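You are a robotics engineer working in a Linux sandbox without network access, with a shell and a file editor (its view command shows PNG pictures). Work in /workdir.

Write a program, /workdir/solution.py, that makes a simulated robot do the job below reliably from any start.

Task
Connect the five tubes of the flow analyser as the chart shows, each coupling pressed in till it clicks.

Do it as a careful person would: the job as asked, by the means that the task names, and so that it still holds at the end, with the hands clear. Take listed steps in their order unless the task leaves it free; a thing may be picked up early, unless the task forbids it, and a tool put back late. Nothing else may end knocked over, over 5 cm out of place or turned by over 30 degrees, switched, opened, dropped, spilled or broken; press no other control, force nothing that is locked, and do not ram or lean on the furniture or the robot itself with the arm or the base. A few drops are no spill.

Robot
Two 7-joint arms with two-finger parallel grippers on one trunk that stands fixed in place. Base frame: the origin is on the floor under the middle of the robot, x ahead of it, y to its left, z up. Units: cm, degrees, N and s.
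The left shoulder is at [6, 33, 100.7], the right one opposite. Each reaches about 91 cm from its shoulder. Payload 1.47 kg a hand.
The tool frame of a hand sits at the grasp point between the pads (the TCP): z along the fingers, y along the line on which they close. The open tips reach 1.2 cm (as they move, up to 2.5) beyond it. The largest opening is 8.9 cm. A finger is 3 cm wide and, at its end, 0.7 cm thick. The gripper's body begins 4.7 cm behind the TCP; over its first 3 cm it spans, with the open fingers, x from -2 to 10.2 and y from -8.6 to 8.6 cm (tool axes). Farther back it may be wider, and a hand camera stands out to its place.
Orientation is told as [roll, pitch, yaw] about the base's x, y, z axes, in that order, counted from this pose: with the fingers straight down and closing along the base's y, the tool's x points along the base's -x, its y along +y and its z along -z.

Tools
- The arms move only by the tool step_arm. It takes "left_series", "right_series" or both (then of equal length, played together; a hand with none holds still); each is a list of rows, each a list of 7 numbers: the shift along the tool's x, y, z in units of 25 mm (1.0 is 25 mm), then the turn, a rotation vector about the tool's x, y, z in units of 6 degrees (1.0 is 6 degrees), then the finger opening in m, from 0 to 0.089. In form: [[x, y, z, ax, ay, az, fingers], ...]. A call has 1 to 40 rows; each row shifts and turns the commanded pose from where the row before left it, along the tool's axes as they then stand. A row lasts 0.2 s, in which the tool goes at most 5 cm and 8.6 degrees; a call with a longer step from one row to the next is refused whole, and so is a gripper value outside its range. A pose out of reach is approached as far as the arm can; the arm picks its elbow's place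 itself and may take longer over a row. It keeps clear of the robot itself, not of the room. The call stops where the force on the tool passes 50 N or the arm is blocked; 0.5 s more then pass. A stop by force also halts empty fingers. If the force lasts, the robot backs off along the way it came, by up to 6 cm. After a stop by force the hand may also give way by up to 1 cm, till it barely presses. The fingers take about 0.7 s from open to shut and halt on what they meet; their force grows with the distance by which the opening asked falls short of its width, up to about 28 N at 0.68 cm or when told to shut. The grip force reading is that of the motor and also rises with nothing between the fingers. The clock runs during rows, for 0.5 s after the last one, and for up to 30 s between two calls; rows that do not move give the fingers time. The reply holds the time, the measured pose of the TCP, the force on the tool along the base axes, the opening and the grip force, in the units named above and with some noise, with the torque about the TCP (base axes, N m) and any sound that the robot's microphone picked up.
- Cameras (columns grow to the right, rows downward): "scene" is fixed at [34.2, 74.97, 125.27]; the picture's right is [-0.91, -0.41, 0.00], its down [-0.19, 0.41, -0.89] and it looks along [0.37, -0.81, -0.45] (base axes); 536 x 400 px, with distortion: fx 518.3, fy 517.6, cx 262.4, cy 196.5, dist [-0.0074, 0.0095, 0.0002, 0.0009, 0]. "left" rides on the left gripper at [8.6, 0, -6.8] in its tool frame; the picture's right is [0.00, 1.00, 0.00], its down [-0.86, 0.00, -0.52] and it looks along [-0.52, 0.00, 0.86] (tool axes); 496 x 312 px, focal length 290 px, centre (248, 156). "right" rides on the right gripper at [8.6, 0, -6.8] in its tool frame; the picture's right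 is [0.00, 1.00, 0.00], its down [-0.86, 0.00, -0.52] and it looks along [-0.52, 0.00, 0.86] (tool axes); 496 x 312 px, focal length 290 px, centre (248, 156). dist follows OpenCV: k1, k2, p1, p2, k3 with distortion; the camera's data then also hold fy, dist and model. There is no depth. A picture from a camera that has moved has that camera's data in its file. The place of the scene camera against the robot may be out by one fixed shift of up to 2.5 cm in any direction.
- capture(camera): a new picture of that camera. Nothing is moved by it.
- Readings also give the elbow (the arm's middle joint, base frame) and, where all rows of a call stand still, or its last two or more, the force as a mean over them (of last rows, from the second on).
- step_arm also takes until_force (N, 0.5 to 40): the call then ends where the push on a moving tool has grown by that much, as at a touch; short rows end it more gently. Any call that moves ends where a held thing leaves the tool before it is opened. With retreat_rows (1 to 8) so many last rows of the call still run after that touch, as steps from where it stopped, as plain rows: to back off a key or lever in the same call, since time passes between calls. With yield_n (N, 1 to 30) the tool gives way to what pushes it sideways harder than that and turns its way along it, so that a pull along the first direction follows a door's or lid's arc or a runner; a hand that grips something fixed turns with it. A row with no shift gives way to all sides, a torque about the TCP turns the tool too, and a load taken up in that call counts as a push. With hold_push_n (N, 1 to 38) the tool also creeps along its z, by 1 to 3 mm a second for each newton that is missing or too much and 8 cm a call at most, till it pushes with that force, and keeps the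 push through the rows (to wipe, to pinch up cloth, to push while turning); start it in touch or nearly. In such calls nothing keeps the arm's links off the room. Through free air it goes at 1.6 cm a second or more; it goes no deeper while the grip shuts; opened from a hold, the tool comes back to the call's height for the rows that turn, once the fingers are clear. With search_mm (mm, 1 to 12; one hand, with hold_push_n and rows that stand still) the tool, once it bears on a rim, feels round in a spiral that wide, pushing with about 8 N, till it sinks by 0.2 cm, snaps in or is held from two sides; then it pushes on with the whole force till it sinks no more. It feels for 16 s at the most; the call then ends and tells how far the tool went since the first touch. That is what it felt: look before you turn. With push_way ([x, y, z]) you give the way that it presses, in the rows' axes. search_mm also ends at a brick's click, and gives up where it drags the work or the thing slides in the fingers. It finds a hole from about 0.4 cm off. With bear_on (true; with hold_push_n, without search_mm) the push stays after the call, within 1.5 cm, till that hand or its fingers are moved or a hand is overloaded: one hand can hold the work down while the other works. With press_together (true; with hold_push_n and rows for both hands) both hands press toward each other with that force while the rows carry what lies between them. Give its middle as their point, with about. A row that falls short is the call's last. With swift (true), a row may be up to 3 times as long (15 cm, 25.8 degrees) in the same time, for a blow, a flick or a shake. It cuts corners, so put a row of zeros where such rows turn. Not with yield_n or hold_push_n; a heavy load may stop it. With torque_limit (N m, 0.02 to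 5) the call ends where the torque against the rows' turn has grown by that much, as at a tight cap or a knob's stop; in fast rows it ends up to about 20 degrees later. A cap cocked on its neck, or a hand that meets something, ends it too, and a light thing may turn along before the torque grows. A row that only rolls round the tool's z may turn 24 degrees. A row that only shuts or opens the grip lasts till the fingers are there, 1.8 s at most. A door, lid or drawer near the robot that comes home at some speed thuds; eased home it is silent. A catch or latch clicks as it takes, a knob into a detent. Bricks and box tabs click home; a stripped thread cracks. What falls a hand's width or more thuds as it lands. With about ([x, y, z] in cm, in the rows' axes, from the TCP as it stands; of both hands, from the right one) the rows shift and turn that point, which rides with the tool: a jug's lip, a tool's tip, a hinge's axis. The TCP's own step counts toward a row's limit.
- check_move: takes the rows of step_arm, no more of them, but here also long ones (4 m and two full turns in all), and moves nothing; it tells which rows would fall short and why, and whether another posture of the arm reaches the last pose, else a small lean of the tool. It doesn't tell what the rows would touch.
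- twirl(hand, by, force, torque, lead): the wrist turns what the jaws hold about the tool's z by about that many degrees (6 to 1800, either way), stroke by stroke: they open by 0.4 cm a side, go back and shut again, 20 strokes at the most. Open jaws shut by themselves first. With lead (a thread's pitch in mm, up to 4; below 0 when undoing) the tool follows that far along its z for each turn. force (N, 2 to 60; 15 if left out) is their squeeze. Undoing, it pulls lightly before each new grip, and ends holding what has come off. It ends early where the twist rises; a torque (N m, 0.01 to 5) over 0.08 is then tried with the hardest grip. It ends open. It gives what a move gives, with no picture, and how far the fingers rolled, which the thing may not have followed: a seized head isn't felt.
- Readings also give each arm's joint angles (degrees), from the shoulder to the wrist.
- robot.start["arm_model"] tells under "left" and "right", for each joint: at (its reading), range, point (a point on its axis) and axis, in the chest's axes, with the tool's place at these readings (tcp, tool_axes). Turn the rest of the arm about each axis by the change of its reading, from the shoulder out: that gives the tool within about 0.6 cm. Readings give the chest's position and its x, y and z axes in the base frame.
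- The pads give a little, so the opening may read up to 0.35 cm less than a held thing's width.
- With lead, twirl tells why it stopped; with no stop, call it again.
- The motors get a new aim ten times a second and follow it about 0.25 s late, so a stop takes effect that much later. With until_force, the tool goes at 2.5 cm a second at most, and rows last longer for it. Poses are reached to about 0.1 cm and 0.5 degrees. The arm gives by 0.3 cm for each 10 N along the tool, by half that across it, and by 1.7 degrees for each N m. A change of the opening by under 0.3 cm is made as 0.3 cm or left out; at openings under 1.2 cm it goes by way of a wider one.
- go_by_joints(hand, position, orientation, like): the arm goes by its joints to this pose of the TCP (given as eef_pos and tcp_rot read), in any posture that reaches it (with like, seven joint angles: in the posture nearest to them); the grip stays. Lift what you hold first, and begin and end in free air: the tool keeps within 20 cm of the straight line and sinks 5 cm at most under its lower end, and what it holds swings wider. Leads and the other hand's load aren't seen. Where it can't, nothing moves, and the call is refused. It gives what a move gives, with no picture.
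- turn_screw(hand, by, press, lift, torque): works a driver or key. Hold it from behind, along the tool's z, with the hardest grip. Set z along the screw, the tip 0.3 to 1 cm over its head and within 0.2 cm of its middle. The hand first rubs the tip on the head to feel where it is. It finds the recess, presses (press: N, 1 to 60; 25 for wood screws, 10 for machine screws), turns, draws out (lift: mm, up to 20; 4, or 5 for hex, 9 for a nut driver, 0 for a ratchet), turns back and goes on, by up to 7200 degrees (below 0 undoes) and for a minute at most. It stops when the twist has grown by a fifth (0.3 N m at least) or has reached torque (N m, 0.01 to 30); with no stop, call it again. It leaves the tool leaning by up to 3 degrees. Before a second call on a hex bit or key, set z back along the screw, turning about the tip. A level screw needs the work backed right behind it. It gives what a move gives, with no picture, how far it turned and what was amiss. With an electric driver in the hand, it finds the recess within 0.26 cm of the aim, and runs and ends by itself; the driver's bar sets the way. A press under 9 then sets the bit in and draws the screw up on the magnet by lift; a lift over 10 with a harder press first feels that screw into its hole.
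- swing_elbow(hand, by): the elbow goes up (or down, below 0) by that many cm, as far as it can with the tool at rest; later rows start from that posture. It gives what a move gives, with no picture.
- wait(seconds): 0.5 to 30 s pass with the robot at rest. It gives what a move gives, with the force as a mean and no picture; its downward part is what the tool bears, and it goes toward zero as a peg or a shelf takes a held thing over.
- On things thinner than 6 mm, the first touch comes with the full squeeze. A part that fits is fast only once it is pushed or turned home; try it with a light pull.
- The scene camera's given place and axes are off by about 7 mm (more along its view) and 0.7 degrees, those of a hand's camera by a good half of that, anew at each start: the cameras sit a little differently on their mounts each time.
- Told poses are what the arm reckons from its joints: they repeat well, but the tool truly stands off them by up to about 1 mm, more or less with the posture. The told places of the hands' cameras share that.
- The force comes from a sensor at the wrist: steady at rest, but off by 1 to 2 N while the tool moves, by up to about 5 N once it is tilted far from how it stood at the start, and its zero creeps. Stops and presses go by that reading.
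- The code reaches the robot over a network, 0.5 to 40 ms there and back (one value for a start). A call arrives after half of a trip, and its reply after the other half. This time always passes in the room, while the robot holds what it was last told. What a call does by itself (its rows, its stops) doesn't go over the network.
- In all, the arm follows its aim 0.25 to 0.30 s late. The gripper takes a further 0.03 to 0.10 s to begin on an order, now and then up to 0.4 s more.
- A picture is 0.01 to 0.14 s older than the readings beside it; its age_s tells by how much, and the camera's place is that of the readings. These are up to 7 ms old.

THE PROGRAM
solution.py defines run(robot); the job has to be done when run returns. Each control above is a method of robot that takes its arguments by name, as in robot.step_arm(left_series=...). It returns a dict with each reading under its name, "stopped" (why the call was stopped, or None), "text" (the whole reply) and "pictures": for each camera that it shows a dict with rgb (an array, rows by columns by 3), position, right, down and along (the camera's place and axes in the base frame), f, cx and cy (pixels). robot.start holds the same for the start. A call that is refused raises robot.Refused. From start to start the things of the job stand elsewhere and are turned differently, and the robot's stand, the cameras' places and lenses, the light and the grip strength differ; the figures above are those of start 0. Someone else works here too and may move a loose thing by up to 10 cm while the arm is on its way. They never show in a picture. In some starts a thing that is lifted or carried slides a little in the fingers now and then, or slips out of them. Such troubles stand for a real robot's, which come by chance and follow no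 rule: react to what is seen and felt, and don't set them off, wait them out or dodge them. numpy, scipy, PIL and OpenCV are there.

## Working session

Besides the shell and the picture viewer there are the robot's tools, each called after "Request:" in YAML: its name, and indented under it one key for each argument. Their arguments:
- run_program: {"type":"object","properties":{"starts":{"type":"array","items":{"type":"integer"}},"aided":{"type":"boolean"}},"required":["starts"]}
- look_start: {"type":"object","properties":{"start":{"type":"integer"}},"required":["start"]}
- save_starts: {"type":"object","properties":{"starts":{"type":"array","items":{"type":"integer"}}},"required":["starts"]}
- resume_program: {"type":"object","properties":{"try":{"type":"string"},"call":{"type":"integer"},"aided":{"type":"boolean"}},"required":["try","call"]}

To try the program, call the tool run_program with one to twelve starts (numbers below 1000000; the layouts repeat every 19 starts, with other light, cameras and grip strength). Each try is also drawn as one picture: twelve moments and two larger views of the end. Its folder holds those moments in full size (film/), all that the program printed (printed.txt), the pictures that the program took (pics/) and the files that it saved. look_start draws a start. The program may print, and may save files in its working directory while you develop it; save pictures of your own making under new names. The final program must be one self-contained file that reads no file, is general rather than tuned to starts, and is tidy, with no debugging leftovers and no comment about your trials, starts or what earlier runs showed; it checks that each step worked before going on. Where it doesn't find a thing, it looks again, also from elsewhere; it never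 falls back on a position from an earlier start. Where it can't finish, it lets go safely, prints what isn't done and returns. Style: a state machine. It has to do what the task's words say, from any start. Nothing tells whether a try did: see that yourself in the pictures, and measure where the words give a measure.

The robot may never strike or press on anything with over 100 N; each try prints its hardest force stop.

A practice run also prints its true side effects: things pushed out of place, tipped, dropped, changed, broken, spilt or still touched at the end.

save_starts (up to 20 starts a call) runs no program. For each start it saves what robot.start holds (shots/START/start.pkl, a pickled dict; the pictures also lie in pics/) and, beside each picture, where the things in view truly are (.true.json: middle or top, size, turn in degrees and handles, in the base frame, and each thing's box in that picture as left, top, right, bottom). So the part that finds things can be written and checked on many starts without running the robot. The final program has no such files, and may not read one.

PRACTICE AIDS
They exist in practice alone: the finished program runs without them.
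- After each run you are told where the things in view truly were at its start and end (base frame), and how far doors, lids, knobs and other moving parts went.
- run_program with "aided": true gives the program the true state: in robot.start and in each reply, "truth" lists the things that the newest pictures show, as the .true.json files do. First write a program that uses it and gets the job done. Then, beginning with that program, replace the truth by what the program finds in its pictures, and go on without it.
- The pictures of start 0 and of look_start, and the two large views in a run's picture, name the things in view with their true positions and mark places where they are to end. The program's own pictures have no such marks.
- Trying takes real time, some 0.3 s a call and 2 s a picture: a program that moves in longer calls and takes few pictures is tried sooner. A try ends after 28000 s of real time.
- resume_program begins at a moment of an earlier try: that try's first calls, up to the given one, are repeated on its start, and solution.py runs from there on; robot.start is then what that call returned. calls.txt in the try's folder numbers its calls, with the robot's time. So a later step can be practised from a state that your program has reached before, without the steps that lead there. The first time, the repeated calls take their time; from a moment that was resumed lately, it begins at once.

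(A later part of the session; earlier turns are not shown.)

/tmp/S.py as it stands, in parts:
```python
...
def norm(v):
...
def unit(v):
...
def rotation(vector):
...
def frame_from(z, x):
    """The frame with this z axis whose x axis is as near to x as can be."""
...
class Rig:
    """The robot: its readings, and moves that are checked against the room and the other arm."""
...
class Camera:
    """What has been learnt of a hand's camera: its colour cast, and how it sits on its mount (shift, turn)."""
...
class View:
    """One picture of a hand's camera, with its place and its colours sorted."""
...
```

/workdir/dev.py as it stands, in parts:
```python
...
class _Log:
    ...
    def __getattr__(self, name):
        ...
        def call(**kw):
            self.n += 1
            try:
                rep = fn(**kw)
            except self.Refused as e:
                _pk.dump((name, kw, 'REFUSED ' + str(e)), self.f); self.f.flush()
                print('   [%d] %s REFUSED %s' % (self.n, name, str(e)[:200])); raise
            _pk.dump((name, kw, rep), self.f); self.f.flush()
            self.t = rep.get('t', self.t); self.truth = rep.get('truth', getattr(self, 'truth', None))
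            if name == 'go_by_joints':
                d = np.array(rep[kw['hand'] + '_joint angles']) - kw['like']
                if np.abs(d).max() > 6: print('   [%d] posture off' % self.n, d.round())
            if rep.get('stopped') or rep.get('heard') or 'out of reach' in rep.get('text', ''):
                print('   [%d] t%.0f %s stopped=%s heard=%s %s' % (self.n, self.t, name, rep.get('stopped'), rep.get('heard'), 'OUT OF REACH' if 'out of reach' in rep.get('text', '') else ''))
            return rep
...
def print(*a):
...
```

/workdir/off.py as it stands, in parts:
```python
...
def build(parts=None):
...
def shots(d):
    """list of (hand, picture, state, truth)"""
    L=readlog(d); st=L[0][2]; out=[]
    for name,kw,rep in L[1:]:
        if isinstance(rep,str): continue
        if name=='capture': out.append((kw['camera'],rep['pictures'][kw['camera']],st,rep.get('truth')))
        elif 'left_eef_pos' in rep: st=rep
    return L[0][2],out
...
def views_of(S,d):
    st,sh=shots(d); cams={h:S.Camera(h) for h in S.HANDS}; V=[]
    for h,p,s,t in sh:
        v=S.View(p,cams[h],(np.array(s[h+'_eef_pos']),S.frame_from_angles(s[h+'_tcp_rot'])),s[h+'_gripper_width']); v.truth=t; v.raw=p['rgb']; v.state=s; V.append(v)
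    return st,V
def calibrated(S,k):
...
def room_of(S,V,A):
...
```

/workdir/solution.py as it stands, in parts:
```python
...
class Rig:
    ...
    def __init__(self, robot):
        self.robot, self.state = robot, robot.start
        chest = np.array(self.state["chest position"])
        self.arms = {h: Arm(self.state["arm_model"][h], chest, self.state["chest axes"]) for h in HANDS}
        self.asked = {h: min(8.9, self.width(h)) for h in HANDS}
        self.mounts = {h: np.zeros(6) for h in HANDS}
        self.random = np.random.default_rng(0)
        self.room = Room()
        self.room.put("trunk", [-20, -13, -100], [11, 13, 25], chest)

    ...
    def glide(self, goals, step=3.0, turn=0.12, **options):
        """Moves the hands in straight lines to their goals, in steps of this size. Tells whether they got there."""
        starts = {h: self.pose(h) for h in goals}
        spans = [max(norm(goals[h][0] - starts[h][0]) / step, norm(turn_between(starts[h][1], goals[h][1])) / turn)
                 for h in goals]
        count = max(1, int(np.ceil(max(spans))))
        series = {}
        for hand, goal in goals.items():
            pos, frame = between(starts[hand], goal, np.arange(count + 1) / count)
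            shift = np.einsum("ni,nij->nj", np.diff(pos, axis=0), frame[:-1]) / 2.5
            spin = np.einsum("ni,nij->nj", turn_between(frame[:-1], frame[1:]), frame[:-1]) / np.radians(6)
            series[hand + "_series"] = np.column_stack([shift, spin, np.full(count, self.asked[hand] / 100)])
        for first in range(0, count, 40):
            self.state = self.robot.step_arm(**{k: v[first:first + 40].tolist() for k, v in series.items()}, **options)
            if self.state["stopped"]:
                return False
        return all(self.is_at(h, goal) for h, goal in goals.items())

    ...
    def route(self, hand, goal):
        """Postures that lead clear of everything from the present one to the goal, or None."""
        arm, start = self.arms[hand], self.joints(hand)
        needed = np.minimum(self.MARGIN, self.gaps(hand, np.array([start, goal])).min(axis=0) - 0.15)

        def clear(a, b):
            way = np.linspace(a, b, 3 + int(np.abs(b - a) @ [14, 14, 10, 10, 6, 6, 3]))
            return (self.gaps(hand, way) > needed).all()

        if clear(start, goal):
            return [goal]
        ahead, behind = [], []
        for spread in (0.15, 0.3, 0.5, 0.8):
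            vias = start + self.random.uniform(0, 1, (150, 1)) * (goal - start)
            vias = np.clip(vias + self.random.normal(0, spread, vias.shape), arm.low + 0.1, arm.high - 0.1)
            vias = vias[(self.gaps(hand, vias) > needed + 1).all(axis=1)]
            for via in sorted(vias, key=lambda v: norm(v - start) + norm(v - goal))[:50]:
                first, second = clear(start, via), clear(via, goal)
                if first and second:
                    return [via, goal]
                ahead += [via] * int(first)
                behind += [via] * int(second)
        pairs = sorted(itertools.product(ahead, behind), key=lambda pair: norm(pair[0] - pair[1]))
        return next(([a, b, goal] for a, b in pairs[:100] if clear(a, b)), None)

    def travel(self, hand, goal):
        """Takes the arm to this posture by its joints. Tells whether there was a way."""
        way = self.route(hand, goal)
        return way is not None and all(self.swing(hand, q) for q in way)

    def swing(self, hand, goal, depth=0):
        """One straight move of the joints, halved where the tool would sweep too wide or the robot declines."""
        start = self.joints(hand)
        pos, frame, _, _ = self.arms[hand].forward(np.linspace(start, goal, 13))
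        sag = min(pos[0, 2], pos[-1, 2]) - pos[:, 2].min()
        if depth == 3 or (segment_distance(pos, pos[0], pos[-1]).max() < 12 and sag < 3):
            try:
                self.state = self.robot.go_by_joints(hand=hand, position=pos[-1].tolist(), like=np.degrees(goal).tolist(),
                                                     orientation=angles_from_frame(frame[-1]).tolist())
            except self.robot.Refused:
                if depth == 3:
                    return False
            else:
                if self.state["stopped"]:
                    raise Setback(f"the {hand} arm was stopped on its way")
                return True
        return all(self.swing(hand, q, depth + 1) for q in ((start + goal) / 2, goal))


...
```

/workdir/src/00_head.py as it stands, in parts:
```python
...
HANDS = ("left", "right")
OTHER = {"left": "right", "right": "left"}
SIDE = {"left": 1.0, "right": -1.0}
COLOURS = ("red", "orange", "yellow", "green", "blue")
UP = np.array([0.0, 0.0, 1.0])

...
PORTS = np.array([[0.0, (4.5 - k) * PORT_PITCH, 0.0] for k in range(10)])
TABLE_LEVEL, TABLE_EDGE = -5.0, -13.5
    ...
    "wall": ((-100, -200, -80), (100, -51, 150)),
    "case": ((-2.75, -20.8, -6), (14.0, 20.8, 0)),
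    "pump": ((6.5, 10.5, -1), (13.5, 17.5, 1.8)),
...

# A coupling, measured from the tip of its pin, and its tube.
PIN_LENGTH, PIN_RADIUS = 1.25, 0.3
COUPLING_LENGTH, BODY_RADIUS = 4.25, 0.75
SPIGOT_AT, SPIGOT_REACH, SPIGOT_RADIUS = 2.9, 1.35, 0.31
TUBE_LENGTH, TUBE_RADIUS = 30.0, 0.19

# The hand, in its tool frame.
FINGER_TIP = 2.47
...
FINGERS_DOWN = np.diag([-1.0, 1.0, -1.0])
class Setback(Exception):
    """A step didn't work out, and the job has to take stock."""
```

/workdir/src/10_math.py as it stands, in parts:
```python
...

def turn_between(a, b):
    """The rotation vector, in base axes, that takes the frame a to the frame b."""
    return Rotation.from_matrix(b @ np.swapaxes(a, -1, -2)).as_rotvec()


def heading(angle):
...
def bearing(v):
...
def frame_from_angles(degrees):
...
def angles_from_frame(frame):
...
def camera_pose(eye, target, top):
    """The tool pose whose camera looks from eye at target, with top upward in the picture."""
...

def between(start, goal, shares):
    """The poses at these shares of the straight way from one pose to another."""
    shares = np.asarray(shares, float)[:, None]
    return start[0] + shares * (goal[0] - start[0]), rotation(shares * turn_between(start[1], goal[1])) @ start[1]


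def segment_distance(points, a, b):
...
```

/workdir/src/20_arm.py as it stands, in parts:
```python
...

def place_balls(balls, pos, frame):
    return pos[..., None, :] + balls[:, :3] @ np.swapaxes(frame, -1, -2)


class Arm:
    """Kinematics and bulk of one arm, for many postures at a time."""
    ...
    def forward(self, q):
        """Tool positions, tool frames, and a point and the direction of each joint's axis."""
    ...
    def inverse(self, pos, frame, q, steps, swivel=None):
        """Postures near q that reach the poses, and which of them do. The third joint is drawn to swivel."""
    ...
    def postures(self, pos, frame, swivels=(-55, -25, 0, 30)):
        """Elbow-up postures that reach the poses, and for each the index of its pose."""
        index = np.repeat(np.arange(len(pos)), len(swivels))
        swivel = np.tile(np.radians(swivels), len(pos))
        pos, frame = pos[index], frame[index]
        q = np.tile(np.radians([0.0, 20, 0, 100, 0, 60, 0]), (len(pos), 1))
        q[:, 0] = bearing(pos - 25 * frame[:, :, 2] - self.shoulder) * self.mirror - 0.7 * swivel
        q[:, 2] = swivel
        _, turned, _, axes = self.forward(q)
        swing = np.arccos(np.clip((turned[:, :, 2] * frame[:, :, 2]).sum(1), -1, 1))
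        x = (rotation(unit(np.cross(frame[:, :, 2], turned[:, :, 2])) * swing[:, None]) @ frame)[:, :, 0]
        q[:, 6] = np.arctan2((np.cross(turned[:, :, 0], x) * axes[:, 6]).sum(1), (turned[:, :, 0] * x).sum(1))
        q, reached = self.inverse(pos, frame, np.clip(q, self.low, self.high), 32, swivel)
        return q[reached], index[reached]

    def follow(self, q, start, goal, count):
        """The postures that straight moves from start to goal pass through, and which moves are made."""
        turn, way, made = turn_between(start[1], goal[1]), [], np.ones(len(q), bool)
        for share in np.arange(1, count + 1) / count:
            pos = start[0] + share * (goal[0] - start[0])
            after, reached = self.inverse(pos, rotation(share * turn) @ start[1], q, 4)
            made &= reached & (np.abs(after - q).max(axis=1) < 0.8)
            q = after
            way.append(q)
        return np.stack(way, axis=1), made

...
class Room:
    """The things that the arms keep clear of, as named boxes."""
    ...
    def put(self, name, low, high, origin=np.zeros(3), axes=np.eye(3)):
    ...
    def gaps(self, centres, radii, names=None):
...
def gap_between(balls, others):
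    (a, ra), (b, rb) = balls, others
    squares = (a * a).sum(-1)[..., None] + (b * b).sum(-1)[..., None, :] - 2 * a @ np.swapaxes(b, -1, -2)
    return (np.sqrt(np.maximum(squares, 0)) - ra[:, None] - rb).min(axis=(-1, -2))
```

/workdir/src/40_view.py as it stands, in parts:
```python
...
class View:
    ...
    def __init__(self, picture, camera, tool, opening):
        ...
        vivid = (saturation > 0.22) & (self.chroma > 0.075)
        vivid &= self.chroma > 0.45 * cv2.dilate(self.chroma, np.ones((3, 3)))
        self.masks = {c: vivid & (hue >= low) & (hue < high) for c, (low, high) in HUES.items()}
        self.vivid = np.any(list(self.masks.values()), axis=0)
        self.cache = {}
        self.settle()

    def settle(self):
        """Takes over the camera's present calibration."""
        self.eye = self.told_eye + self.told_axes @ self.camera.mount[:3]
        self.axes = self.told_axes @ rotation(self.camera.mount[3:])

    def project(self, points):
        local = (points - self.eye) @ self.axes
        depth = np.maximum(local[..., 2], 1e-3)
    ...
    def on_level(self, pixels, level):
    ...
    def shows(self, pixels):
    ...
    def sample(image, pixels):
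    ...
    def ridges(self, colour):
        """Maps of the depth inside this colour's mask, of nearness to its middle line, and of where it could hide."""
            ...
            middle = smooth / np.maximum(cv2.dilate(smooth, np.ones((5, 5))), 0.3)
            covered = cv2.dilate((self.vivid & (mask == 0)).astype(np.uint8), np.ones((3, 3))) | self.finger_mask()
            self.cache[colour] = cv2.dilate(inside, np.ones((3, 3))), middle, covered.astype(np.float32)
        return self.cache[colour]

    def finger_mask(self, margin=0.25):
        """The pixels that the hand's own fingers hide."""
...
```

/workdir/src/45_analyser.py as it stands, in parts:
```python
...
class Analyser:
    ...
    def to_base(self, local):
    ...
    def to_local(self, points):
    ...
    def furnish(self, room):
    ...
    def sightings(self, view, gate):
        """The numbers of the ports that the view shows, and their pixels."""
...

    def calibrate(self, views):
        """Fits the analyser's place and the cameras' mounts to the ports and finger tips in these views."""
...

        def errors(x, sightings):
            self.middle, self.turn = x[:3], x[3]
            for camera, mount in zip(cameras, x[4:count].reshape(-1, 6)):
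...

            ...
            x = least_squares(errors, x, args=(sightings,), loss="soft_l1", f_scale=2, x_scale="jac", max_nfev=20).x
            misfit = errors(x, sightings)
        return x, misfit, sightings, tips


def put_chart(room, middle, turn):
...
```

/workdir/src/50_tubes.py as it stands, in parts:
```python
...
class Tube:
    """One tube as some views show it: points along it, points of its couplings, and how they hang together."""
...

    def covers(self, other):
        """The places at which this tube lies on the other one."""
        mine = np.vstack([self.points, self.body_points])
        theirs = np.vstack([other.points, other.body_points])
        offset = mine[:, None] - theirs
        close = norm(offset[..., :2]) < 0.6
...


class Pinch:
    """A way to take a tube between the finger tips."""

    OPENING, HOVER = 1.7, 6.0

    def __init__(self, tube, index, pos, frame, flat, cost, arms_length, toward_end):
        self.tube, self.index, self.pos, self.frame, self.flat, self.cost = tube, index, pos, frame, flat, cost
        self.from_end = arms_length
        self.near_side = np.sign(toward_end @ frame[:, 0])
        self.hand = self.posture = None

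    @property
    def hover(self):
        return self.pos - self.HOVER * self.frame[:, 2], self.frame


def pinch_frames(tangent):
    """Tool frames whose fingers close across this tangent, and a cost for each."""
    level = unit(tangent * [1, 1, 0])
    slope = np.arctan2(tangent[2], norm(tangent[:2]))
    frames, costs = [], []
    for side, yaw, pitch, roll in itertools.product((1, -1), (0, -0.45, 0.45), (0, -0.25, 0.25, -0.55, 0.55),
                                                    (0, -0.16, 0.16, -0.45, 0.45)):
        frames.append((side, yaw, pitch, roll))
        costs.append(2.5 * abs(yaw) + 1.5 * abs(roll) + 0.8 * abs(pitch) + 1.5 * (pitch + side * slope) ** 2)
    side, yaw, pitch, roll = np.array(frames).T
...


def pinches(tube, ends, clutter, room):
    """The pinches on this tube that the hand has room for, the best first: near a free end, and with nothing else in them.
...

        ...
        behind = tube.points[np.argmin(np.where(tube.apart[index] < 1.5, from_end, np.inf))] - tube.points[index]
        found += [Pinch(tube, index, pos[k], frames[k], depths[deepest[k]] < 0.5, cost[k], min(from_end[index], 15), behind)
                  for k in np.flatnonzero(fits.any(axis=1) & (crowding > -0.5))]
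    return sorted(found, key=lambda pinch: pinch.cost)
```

View /workdir/v/b.png

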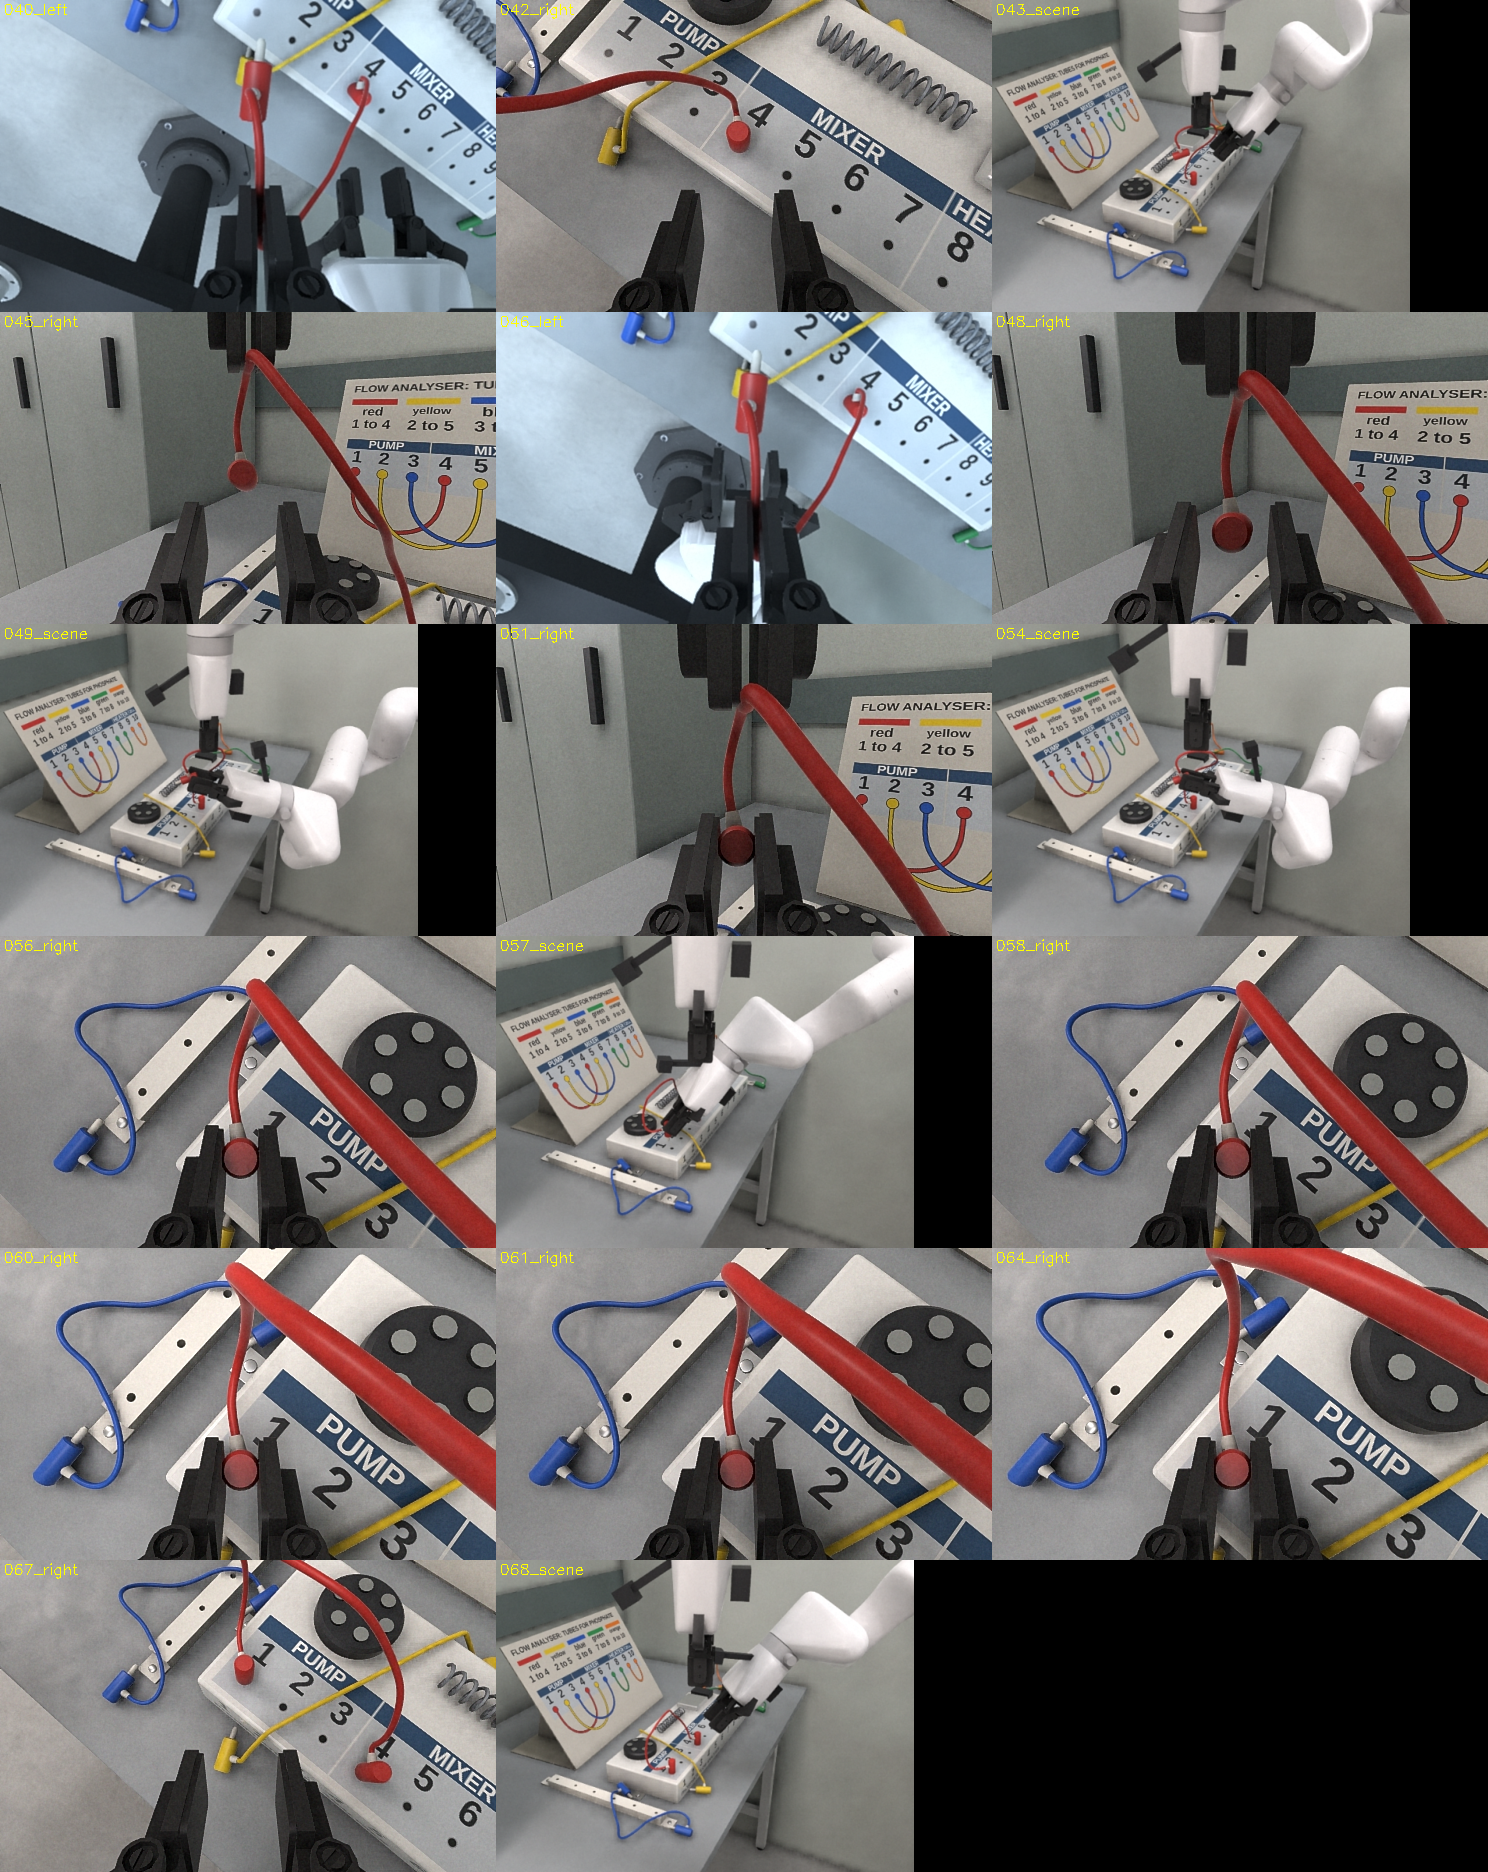

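```bash
cd /workdir; cat > t_a.py <<'E'
from off import *
import time
S=build(); np.set_printoptions(suppress=True,linewidth=200,precision=1)
st,V,A=calibrated(S,0)
class R0: pass
r=R0(); r.start=st; g=S.Rig(r); a=g.arms['left']
print(np.degrees(a.low),np.degrees(a.high))
q=np.radians([[0,60,0,d,0,0,0] for d in (27,50,70,90)]); p,f,pts,ax=a.forward(q); print(S.norm(pts[:,4]-pts[:,0]),S.norm(p-pts[:,4]))
for lean in (0,20,40):
  for z in (95,102,110):
    o=[]
    for y in (20,5,-10,-25):
        xs=np.arange(40,95.); P=np.array([[x,y,z] for x in xs]); out=S.unit((P-a.shoulder)*[1,1,0]); l=np.radians(lean)
        F=S.frame_from(out*np.sin(l)-S.UP*np.cos(l),out); q,i=a.postures(P,F); ok=i[q[:,3]>np.radians(55)]; o.append(xs[ok].max() if len(ok) else 0)
    print(lean,z,o)
P=np.tile([60,10,95.],(250,1)); F=np.tile(S.FINGERS_DOWN@S.rotation([0,0,3]),(250,1,1)); t=time.time(); q,i=a.postures(P,F); print(len(q),time.time()-t)
t=time.time(); g.room=room_of(S,V,A); g.gaps('left',q); print(time.time()-t)
for k in range(19):
    st,V,A=calibrated(S,k); print(k,A.middle,end='; ')
E
python3 t_a.py; cat runs/015_start56/calls.txt | head -8; grep -c . runs/015_start56/calls.txt
```

```text
[-175. -116. -175.   -3. -175.  -95. -175.] [175. 118. 175. 181. 175. 178. 175.]
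[64.8 63.1 59.5 54.2] [25.8 25.8 25.8 25.8]
0 95 [np.float64(71.0), np.float64(66.0), np.float64(57.0), 0]
0 102 [np.float64(68.0), np.float64(63.0), np.float64(53.0), 0]
0 110 [np.float64(64.0), np.float64(58.0), np.float64(47.0), 0]
20 95 [np.float64(81.0), np.float64(76.0), np.float64(68.0), np.float64(55.0)]
20 102 [np.float64(78.0), np.float64(74.0), np.float64(66.0), np.float64(51.0)]
20 110 [np.float64(75.0), np.float64(70.0), np.float64(61.0), np.float64(45.0)]
40 95 [np.float64(88.0), np.float64(84.0), np.float64(77.0), np.float64(66.0)]
40 102 [np.float64(87.0), np.float64(83.0), np.float64(76.0), np.float64(64.0)]
40 110 [np.float64(84.0), np.float64(80.0), np.float64(72.0), np.float64(60.0)]
1000 0.10475492477416992
0.07932281494140625
0 [67.4  0.4 78. ]; 1 [62.4  0.4 77.9]; 2 [67.3 -4.5 78. ]; 3 [62.3 -4.5 78. ]; 4 [67.4 -4.5 78. ]; 5 [62.4 -9.6 78. ]; 6 [67.4 -9.5 78. ]; 7 [ 62.3 -14.5  78.2]; 8 [62.3  0.4 78. ]; 9 [62.3 -4.5 77.9]; 10 [62.4  0.4 77.9]; 11 [ 62.4 -14.6  77.9]; 12 [62.4  0.5 77.9]; 13 [62.4 -9.5 77.8]; 14 [67.4  0.5 78. ]; 15 [67.4  0.5 77.9]; 16 [67.4  0.5 78. ]; 17 [62.4  0.5 77.9]; 18 [62.4 -9.5 78. ]; 1 3.7 s go_by_joints
2 5.3 s step_arm
3 5.3 s capture
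4 9.5 s go_by_joints
5 11.0 s step_arm
6 11.1 s capture
7 12.7 s go_by_joints
8 12.8 s capture
27
```

```bash
cd /workdir; cp -r src old/src_ctx2; python3 - <<'E'
import re
def sub(f,a,b):
    s=open(f).read(); assert s.count(a)==1,(f,a,s.count(a)); open(f,'w').write(s.replace(a,b))
sub('src/00_head.py','''    "case": (''','''    "cabinet": ((0, 52, -80), (100, 200, 150)),
    "case": (''')
sub('src/00_head.py','''UP = np.array([0.0, 0.0, 1.0])''','''X, Y, UP = np.eye(3)''')
sub('src/00_head.py','''TUBE_LENGTH, TUBE_RADIUS = 30.0, 0.19''','''TUBE_LENGTH, TUBE_RADIUS = 30.0, 0.19
SEATED_DEPTH = 1.15''')
sub('src/10_math.py','''def turn_between(a, b):''','''def about(axis, angle):
    return rotation(np.multiply.outer(angle, axis))


def tipping(a, b):
    """The least rotation that takes the direction a to the direction b."""
    normal = np.cross(a, b)
    return rotation(unit(normal) * np.arctan2(norm(normal), (a * b).sum(-1))[..., None])


def apply(frame, v):
    return np.einsum("...ij,...j->...i", frame, v)


def turn_between(a, b):''')
sub('src/10_math.py','''def between(start, goal, shares):
    """The poses at these shares of the straight way from one pose to another."""
    shares = np.asarray(shares, float)[:, None]
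    return start[0] + shares * (goal[0] - start[0]), rotation(shares * turn_between(start[1], goal[1])) @ start[1]
''','''def pick(poses, index):
    return poses[0][index], poses[1][index]


def backed(pose, distance):
    """The pose this far back along its z."""
    return pose[0] - distance * pose[1][..., 2], pose[1]


def between(start, goal, share, roll=0.0):
    """The pose at this share of the straight way from start to goal, with this roll about its z on the way."""
    turn = turn_between(start[1], goal[1] @ about(UP, -roll))
    return start[0] + share * (goal[0] - start[0]), rotation(share * turn) @ start[1] @ about(UP, share * roll)
''')
sub('src/20_arm.py','''    def follow(self, q, start, goal, count):
        """The postures that straight moves from start to goal pass through, and which moves are made."""
        turn, way, made = turn_between(start[1], goal[1]), [], np.ones(len(q), bool)
        for share in np.arange(1, count + 1) / count:
            pos = start[0] + share * (goal[0] - start[0])
            after, reached = self.inverse(pos, rotation(share * turn) @ start[1], q, 4)
''','''    def follow(self, q, goal, count, roll=0.0):
        """The postures that straight moves from the postures q to the goals pass through, and which moves are made."""
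        start, way, made = self.forward(q)[:2], [], np.ones(len(q), bool)
        for share in np.arange(1, count + 1) / count:
            after, reached = self.inverse(*between(start, goal, share, roll), q, 4)
''')
sub('src/20_arm.py','''        swing = np.arccos(np.clip((turned[:, :, 2] * frame[:, :, 2]).sum(1), -1, 1))
        x = (rotation(unit(np.cross(frame[:, :, 2], turned[:, :, 2])) * swing[:, None]) @ frame)[:, :, 0]
''','''        x = (tipping(frame[:, :, 2], turned[:, :, 2]) @ frame)[:, :, 0]
''')
sub('src/20_arm.py','''def place_balls(balls, pos, frame):''','''def string_of_balls(a, b, radius):
    return np.insert(np.linspace(a, b, 2 + int(norm(b - a) / 2)), 3, radius, axis=1)


def place_balls(balls, pos, frame):''')
E
cat > src/30_rig.py <<'E'


# ---------------------------------------------------------------- moving

class Rig:
    """The robot: its readings, and moves that are checked against the room, the other arm and loose things."""

    MARGIN, LEAST_MARGIN = 3.5, 1.5

    def __init__(self, robot):
        self.robot, self.state = robot, robot.start
        chest = np.array(self.state["chest position"])
        self.arms = {h: Arm(self.state["arm_model"][h], chest, self.state["chest axes"]) for h in HANDS}
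        self.asked = {h: min(8.9, self.width(h)) for h in HANDS}
        self.cameras = {h: Camera(h) for h in HANDS}
        self.random = np.random.default_rng(0)
        self.room = Room()
        self.room.put("trunk", [-20, -13, -100], [11, 13, 25], chest)
        self.loose = np.zeros((0, 4))

    def pose(self, hand):
        return np.array(self.state[hand + "_eef_pos"]), frame_from_angles(self.state[hand + "_tcp_rot"])

    def joints(self, hand, count=1):
        return np.tile(np.radians(self.state[hand + "_joint angles"]), (count, 1))

    def width(self, hand):
        return self.state[hand + "_gripper_width"]

    def heard(self, sound):
        return sound in str(self.state.get("heard"))

    def balls(self, hand, q=None, opening=None):
        return self.arms[hand].balls(self.joints(hand) if q is None else q, self.asked[hand] if opening is None else opening)

    def room_gaps(self, hand, q, opening=None):
        return self.room.gaps(*self.balls(hand, q, opening))

    def link_gap(self, hand, q):
        """For each posture, the room that the arm has behind its hand."""
        centres, radii = self.balls(hand, q)
        count = len(Arm.LINK_RADII)
        return self.room.gaps(centres[:, :count], radii[:count]).min(axis=1)

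    def gaps(self, hand, q):
        """For each posture, its distance from each box of the room, from the other arm and, last, from loose things."""
        balls = self.balls(hand, q)
        return np.column_stack([self.room.gaps(*balls), gap_between(balls, self.balls(OTHER[hand])),
                                gap_between(balls, (self.loose[:, :3], self.loose[:, 3])) + 2])

    def look(self, hand):
        picture = self.robot.capture(camera=hand)["pictures"][hand]
        return View(picture, self.cameras[hand], self.pose(hand), self.width(hand))

    def wait(self, seconds):
        self.state = self.robot.wait(seconds=seconds)

    def still_rows(self, hand, count, **options):
        self.state = self.robot.step_arm(**{hand + "_series": [[0] * 6 + [self.asked[hand] / 100]] * count}, **options)

    def fingers(self, hand, opening):
        if opening != self.asked[hand]:
            self.asked[hand] = opening
            self.still_rows(hand, 2)

    def glide(self, goals, rolls=None, step=3.0, turn=0.12, **options):
        """Moves the hands in straight lines to their goals, in steps of this size. Tells whether they got there."""
        starts, rolls = {h: self.pose(h) for h in goals}, {**dict.fromkeys(HANDS, 0.0), **(rolls or {})}
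        spans = [max(norm(goal[0] - starts[h][0]) / step,
                     (norm(turn_between(starts[h][1], goal[1] @ about(UP, -rolls[h]))) + abs(rolls[h])) / turn)
                 for h, goal in goals.items()]
        count = max(1, int(np.ceil(max(spans))))
        series = {}
        for hand, goal in goals.items():
            pos, frame = map(np.array, zip(*(between(starts[hand], goal, k / count, rolls[hand]) for k in range(count + 1))))
            to_tool = np.swapaxes(frame[:-1], 1, 2)
            shift = apply(to_tool, np.diff(pos, axis=0)) / 2.5
            spin = apply(to_tool, turn_between(frame[:-1], frame[1:])) / np.radians(6)
            series[hand + "_series"] = np.column_stack([shift, spin, np.full(count, self.asked[hand] / 100)])
        for first in range(0, count, 40):
            self.state = self.robot.step_arm(**{k: v[first:first + 40].tolist() for k, v in series.items()}, **options)
            if self.state["stopped"] or "out of reach" in self.state["text"]:
                return False
        return all(self.is_at(h, goal) for h, goal in goals.items())

    def is_at(self, hand, goal):
        pos, frame = self.pose(hand)
        return norm(pos - goal[0]) < 0.7 and norm(turn_between(frame, goal[1])) < 0.06

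    def glides(self, hand, goals, roll=0.0, count=8, alone=True):
        """The postures along straight moves from here to these goals, and a cost for each: infinite if it isn't clear."""
        arm = self.arms[hand]
        way, made = arm.follow(self.joints(hand, len(goals[0])), goals, count, roll)
        cost, heeded = np.full(len(made), np.inf), np.s_[:, :-1 if alone else -2]
        if made.any():
            now = self.gaps(hand, self.joints(hand))[heeded]
            gaps = self.gaps(hand, way[made].reshape(-1, 7))[heeded].reshape(made.sum(), count, -1)
            clear = (gaps > np.minimum(self.LEAST_MARGIN, now - 0.3)).all(axis=(1, 2))
            strain = arm.strain(way[made])
            tight = np.maximum(0, self.MARGIN - gaps[:, count // 2:].min(axis=(1, 2)))
            cost[made] = np.where(clear, 4 * strain[:, -1] + 2 * strain.max(axis=1) + tight, np.inf)
        return way, cost

    def withdraw(self, hand, distance):
        """Draws the hand back along its fingers, as far as it can up to this distance."""
        pos, frame = self.pose(hand)
        shifts = distance * (self.random.normal(0, 0.2, (60, 3)) - frame[:, 2]) * self.random.uniform(0.3, 1, (60, 1))
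        shifts[0] = -distance * frame[:, 2]
        _, cost = self.glides(hand, (pos + shifts, frame), count=3)
        if cost.min() < np.inf:
            self.glide({hand: (pos + shifts[np.argmin(cost + norm(shifts - shifts[0]))], frame)})

    def reach(self, hand, pos, frame, cost):
        """Takes the hand through free air to the best of these poses. Tells whether it could."""
        q, index = self.arms[hand].postures(pos, frame)
        gap = self.gaps(hand, q).min(axis=1)
        total = cost[index] + 4 * self.arms[hand].strain(q) + 0.4 * norm(q - self.joints(hand))
        total += 0.3 * np.maximum(0, self.MARGIN + 4 - gap)
        return any(self.travel(hand, q[i]) for i in [i for i in np.argsort(total) if gap[i] > self.MARGIN][:6])

    def route(self, hand, goal):
        """Postures that lead clear of everything from the present one to the goal, or None."""
        arm, start = self.arms[hand], self.joints(hand)[0]
        needed = np.minimum(self.MARGIN, self.gaps(hand, np.array([start, goal])).min(axis=0) - 0.15)

        def clear(a, b):
            way = np.linspace(a, b, 3 + int(np.abs(b - a) @ [14, 14, 10, 10, 6, 6, 3]))
            return (self.gaps(hand, way) > needed).all()

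        if clear(start, goal):
            return [goal]
        ahead, behind = [], []
        for spread in (0.15, 0.3, 0.5, 0.8):
            vias = start + self.random.uniform(0, 1, (150, 1)) * (goal - start)
            vias = np.clip(vias + self.random.normal(0, spread, vias.shape), arm.low + 0.1, arm.high - 0.1)
            vias = vias[(self.gaps(hand, vias) > needed + 1).all(axis=1)]
            for via in sorted(vias, key=lambda v: norm(v - start) + norm(v - goal))[:50]:
                first, second = clear(start, via), clear(via, goal)
                if first and second:
                    return [via, goal]
                ahead += [via] * int(first)
                behind += [via] * int(second)
        pairs = sorted(itertools.product(ahead, behind), key=lambda pair: norm(pair[0] - pair[1]))
        return next(([a, b, goal] for a, b in pairs[:100] if clear(a, b)), None)

    def travel(self, hand, goal):
        """Takes the arm to this posture by its joints. Tells whether there was a way."""
        way = self.route(hand, goal)
        return way is not None and all(self.swing(hand, q) for q in way)

    def swing(self, hand, goal, depth=0):
        """One straight move of the joints, halved where the tool would sweep too wide or the robot declines."""
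        start = self.joints(hand)[0]
        pos, frame, _, _ = self.arms[hand].forward(np.linspace(start, goal, 13))
        sag = min(pos[0, 2], pos[-1, 2]) - pos[:, 2].min()
        if depth == 3 or (segment_distance(pos, pos[0], pos[-1]).max() < 12 and sag < 3):
            try:
                self.state = self.robot.go_by_joints(hand=hand, position=pos[-1].tolist(), like=np.degrees(goal).tolist(),
                                                     orientation=angles_from_frame(frame[-1]).tolist())
            except self.robot.Refused:
                if depth == 3:
                    return False
            else:
                if self.state["stopped"]:
                    raise Setback(f"the {hand} arm was stopped on its way")
                return True
        return all(self.swing(hand, q, depth + 1) for q in ((start + goal) / 2, goal))

    def look_from(self, hand, eye, target, scatter=4.0):
        """A view of the target from near this eye, or None."""
        count = 120
        shifts = self.random.normal(0, scatter, (count, 3)) * self.random.uniform(0, 1.5, (count, 1))
        swings = self.random.normal(0, 0.4, count)
        poses = camera_pose(eye + shifts, target, heading(swings) + 0.3 * UP)
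        return self.look(hand) if self.reach(hand, *poses, norm(shifts) / 2 + np.abs(swings)) else None

    def look_round(self, hand, target, distance, earlier):
        """A view of the target from this distance and from another side than the earlier views, or None."""
        count = 200
        rise = self.random.uniform(0.05, 0.9, count)[:, None]
        sides = bearing(self.arms[hand].shoulder - target) + self.random.uniform(-1.1, 1.1, count)
        ways = np.cos(rise) * heading(sides) + np.sin(rise) * UP
        eyes = target + distance * ways
        cost = np.zeros(count)
        for view in earlier:
            cost += 25 * np.maximum(0, 0.6 - norm(ways - unit(view.eye - target)))
        centres, radii = self.balls(OTHER[hand])
        sight = np.linspace(target + 4 * ways, eyes, 10, axis=1)
        cost += 3 * np.maximum(0, 3 - gap_between((sight, np.zeros(10)), (centres[0], radii)))
        poses = camera_pose(eyes, target - 0.12 * distance * UP, UP)
        return self.look(hand) if self.reach(hand, *poses, cost) else None

    def park(self, hand):
        """Takes the hand out of the way, high up beside the robot's chest."""
        home = self.arms[hand].shoulder + [36, -4 * SIDE[hand], 10]
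        if norm(self.pose(hand)[0] - home) > 8:
            shifts = self.random.normal(0, 3, (60, 3))
            frames = frame_from(self.random.normal(0, 0.2, (60, 3)) + [0.7, 0, -0.7], UP)
            if not self.reach(hand, home + shifts, frames, norm(shifts) / 2):
                raise Setback(f"the {hand} hand can't get out of the way")
E
python3 - <<'E'
def sub(f,a,b):
    s=open(f).read(); assert s.count(a)==1,(f,a,s.count(a)); open(f,'w').write(s.replace(a,b))
sub('/workdir/src/20_arm.py','.min(axis=(-1, -2))','.min(axis=(-1, -2), initial=99)')
E
```

```text
(no output)
```

```bash
cd /workdir; cat > src/55_couplings.py <<'E'


# ---------------------------------------------------------------- couplings
# A coupling's pose is the middle of its body and a frame: z the way its pin points, x the way its spigot does.

def outline(middle, axis, eye):
    """Points on the outline of a coupling's body as the eye sees it, and a weight for each."""
    along = ((eye - middle) * axis).sum(-1, keepdims=True)
    across = eye - middle - along * axis
    edge = np.arccos(np.minimum(1, BODY_RADIUS / (norm(across) + 1e-9)))[..., None]
    arc, ones = np.linspace(-0.9, 0.9, 10), np.ones(10)
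    flank = np.minimum(1, edge / 0.8) * ones
    angles, levels, weights = [], [], []
    for end in (-1, 1):
        facing = end * along > BODY_HALF
        angles += [np.where(facing, np.pi + arc * (np.pi - edge), arc * edge), end * edge * ones]
        levels += [end * ones, arc]
        weights += [np.where(facing, 1, flank), flank]
    angles, levels, weights = (np.concatenate(part, axis=-1) for part in (angles, levels, weights))
    first, axis = unit(across)[..., None, :], axis[..., None, :]
    rim = np.cos(angles)[..., None] * first + np.sin(angles)[..., None] * np.cross(axis, first)
    return middle[..., None, :] + BODY_HALF * levels[:, None] * axis + BODY_RADIUS * rim, weights


def misfits(view, colour, middle, axis, slack=0.0):
    """How many pixels the points of the body's outline lie outside the colour's edge, and a weight for each."""
    points, weights = outline(middle, axis, view.eye)
    pixels = view.project(points)[0] + slack
    return view.sample(view.edges(colour), pixels), weights * view.shows(pixels) * (1 - view.sample(view.fingers, pixels))


def fit_body(views, colour, guess, spread):
    """The pose near the guess whose outline fits the views, and the share of the outline that fits in each.

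    spread tells how far off the guess may be: along its x, y and z, and round its x and y.
    """
    spread = np.concatenate([spread, np.full(2 * len(views) - 2, 1.5)])

    def pose(x):
        return guess[0] + guess[1] @ x[:3], guess[1] @ rotation([x[3], x[4], 0])

    def measure(x):
        middle, frame = pose(x)
        slacks = np.append(x[5:], [0, 0]).reshape(-1, 2)
        return np.array([misfits(v, colour, middle, frame[:, 2], s) for v, s in zip(views, slacks)]).swapaxes(0, 1)

    def errors(x, weights, scale):
        off = measure(x)[0] / scale
        return np.concatenate([(0.7 * weights * np.sign(off) * np.sqrt(np.log1p(off ** 2))).ravel(), x / spread])

    x = np.zeros(len(spread))
    for scale in (2.5, 1.0):
        x = least_squares(errors, x, args=(measure(x)[1], scale), x_scale=spread, max_nfev=15, ftol=1e-3).x
    off, weights = measure(x)
    return pose(x), (weights * (np.abs(off) < 1.3)).sum(axis=1) / np.maximum(weights.sum(axis=1), 8)


def pin_evidence(view, colour, coupling):
    """From 1, where the view shows that the pin is at the end the pose has it at, to -1, where it is at the other."""
    middle, axis = coupling[0], coupling[1][:, 2]
    way = unit(view.eye - middle)
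    end, side = np.sign(way @ axis), unit(np.cross(way, axis))
    face = middle + end * BODY_HALF * axis
    pixels, _ = view.project(face + [0.1 * end * axis, 0.5 * side, -0.5 * side])
    centre, *flanks = view.sample(view.chroma, pixels)
    if not view.shows(pixels).all() or view.sample(view.edges(colour), pixels[1:]).min() > 0:
        return 0.0
    return end * np.clip((0.7 - centre / max(flanks)) / 0.25, -1, 1) * np.interp(abs(way @ axis), [0.25, 0.6], [0, 1])


def oriented(views, colour, coupling):
    """The coupling's pose, turned end for end if need be, and with its x where the views show its tube."""
    middle, axis = coupling[0], coupling[1][:, 2]
    if sum(pin_evidence(v, colour, coupling) for v in views) - 0.5 * axis[2] < 0:
        axis = -axis
    frames = frame_from(axis, UP) @ about(UP, np.linspace(-np.pi, np.pi, 60, endpoint=False))
    reach = np.linspace(0.3, 1.3, 5)[:, None]
    bends = np.linspace(-0.3, 0.3, 5)[:, None, None] * reach ** 2 * axis
    points = middle - SPIGOT_OFFSET * axis + (SPIGOT_REACH + reach) * frames[:, None, None, :, 0] + bends
    score = np.mean([v.sample(v.ridges(colour)[1], v.project(points)[0]) for v in views], axis=(0, 3)).max(axis=1)
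    return middle, frames[np.argmax(score + 0.15 * frames[:, 2, 0])]


def find_couplings(views, colour, low, high):
    """The poses of the couplings of this colour that the views show between two corners, the clearest first."""
    grid = np.stack(np.meshgrid(*(np.arange(a, b, 0.35) for a, b in zip(low, high))), axis=-1).reshape(-1, 3)
    depths = []
    for view in views:
        pixels, distance = view.project(grid)
        inside = -view.sample(view.edges(colour), pixels) * distance / view.focal
        depths.append(np.clip(inside, -0.3, 0.7) * (view.shows(pixels) & (inside < 1.2) & (view.sample(view.fingers, pixels) < 0.5)))
    solid = (np.array(depths) > 0.42).sum(axis=0) >= 2
    grid, score = grid[solid], np.sum(depths, axis=0)[solid]
    rise = np.linspace(0, 1, 300)[:, None]
    axes = np.sqrt(1 - rise ** 2) * heading(2.4 * np.arange(300)) - rise * UP
    found = []
    while len(grid) and len(found) < 4:
        near = norm(grid - grid[score.argmax()]) < 2.5
        middle = grid[near & (score > 0.85 * score.max())].mean(axis=0)
        grid, score = grid[~near], score[~near]
        tried = [misfits(v, colour, middle, axes) for v in views]
        axis = axes[np.argmin(sum((w * (np.minimum(np.abs(off), 4) - 2)).sum(axis=1) for off, w in tried))]
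        coupling, shares = fit_body(views, colour, (middle, frame_from(axis, UP)), [1, 1, 1, 0.5, 0.5])
        found.append((np.sort(shares)[-2] + shares.mean(), coupling))
    return [oriented(views, colour, c) for fit, c in sorted(found, key=lambda f: -f[0]) if fit > 1.0]


def grip_pose(coupling, slant, skew=0.0):
    """The tool pose that holds a coupling by its top end, the fingers slanting from its axis toward its spigot."""
    middle, frame = coupling
    fingers = frame @ about(UP, skew) @ about(Y, slant)
    tips = middle + (1 - np.sin(slant))[..., None] * frame[..., 2]
    return tips - apply(fingers, [-0.5, 0, FINGER_TIP]), fingers


def upright(port, height, ways):
    """The poses of a coupling with its pin's tip this high over the port and its spigot heading these ways."""
    return np.tile(port + (height + TIP_OFFSET) * UP, (len(ways), 1)), frame_from(-UP, heading(ways))


class Load:
    """A coupling in a hand, with its pose in the tool frame."""

    def __init__(self, hand, colour, port, tool, coupling):
        self.hand, self.colour, self.port = hand, colour, port
        self.keep(tool, coupling)

    def keep(self, tool, coupling):
        middle, axis = (coupling[0] - tool[0]) @ tool[1], coupling[1][:, 2] @ tool[1]
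        self.middle, self.frame = middle, frame_from(axis * [1, 0, 1], X)

    def coupling(self, tool):
        return tool[0] + tool[1] @ self.middle, tool[1] @ self.frame

    def tool(self, coupling):
        frame = coupling[1] @ self.frame.T
        return coupling[0] - apply(frame, self.middle), frame

    def measure(self, view):
        """Corrects the pose by a view of this hand's camera. Gives the share of the outline that fits."""
        coupling, shares = fit_body([view], self.colour, self.coupling(view.tool), [0.5, 0.15, 0.3, 0.005, 0.06])
        self.keep(view.tool, coupling)
        return shares[0]


class Hold:
    """A tube between the finger tips of a hand, with its free ends hanging from them."""

    BEND = 3.5

    def __init__(self, hand, colour, point, ends, anchor, tether):
        """point is the pinch in the tool frame; ends holds each free end's side (along the tool's x) and length."""
        self.hand, self.colour, self.point, self.ends, self.anchor, self.tether = hand, colour, point, ends, anchor, tether

    def pinch(self, tool):
        return tool[0] + apply(tool[1], self.point)

    def bend(self, tool, end):
        """The point below which this end hangs, and a frame that turns as the end does."""
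        way = self.ends[end][0] * tool[1][..., 0]
        return self.pinch(tool) + self.BEND * way, tipping(way, -UP) @ tool[1]

    def hanging(self, tool, end):
        """About where this end's coupling hangs."""
        return self.bend(tool, end)[0] - self.ends[end][1] * UP

    def swung(self, coupling, start, goals):
        """Where the first end's coupling comes to hang as the hand goes from start to each goal."""
        (a, first), (b, second) = self.bend(start, 0), self.bend(goals, 0)
        turn = second @ first.T
        return b + apply(turn, coupling[0] - a), turn @ coupling[1]

    def slack(self, tools):
        """How much farther from the plugged end the hand may go."""
        return np.full(len(tools[0]), 99.0) if self.anchor is None else self.tether - norm(self.pinch(tools) - self.anchor)
E
python3 - <<'E'
def sub(f,a,b):
    f='/workdir/src/'+f; s=open(f).read(); assert s.count(a)==1,(f,a,s.count(a)); open(f,'w').write(s.replace(a,b))
sub('00_head.py','''# A coupling, measured from the tip of its pin, and its tube.
PIN_LENGTH, PIN_RADIUS = 1.25, 0.3
COUPLING_LENGTH, BODY_RADIUS = 4.25, 0.75
SPIGOT_AT, SPIGOT_REACH, SPIGOT_RADIUS = 2.9, 1.35, 0.31
''','''# A coupling, measured from the middle of its body, and its tube.
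BODY_HALF, BODY_RADIUS, TIP_OFFSET = 1.5, 0.75, 2.75
SPIGOT_OFFSET, SPIGOT_REACH = 0.15, 1.35
''')
sub('40_view.py','''        self.cache = {}
        self.settle()
''','''        self.cache = {}
        self.settle()
        self.fingers = self.finger_mask().astype(np.float32)
''')
sub('40_view.py','''np.ones((3, 3))) | self.finger_mask()
            self.cache[colour] = cv2.dilate(inside, np.ones((3, 3))), middle, covered.astype(np.float32)
        return self.cache[colour]

    def finger_mask(self, margin=0.25):''','''np.ones((3, 3)))
            self.cache[colour] = cv2.dilate(inside, np.ones((3, 3))), middle, np.maximum(covered, self.fingers)
        return self.cache[colour]

    def edges(self, colour):
        """A map of how far each pixel lies outside this colour's mask, below 0 inside it."""
        if ("edges", colour) not in self.cache:
            mask = self.masks[colour].astype(np.uint8)
            inside, outside = (cv2.distanceTransform(m, cv2.DIST_L2, 5) for m in (mask, 1 - mask))
            self.cache["edges", colour] = cv2.GaussianBlur(np.minimum(outside, 99) - inside + mask - 0.5, (0, 0), 0.7)
        return self.cache["edges", colour]

    def finger_mask(self, margin=0.35):''')
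sub('40_view.py','''        self.vivid = np.any(''','''        red, yellow = (cv2.dilate(cv2.erode(self.masks[c].astype(np.uint8), np.ones((2, 2))), np.ones((7, 7)))
                       for c in ("red", "yellow"))
        self.masks["orange"] &= red & yellow == 0
        self.vivid = np.any(''')
sub('45_analyser.py','''            misfit = errors(x, sightings)
        return x, misfit, sightings, tips
''','''            errors(x, sightings)
''')
s=open('/workdir/src/50_tubes.py').read()
a=s.index('class Pinch:'); b=s.index('def pinch_frames')
s=s[:a]+'''class Pinch:
    """A way to take a tube between the finger tips."""

    OPENING = 1.7

    def __init__(self, tube, index, point, pose, cost, from_end, toward_end):
        self.tube, self.index, self.point, self.pose, self.cost, self.from_end = tube, index, point, pose, cost, from_end
        self.in_tool = (point - pose[0]) @ pose[1]
        self.near_side = 1.0 if toward_end @ pose[1][:, 0] > 0 else -1.0

    @property
    def shallow(self):
        """Whether the finger tips only just reach past the tube, so that they have to feel for the ground."""
        return self.in_tool[2] > FINGER_TIP - 0.5

    def offset(self, view):
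        """How far to the side of its known place the view shows the tube, or None if it doesn't show it there."""
        shifts = np.linspace(-1.2, 1.2, 49)
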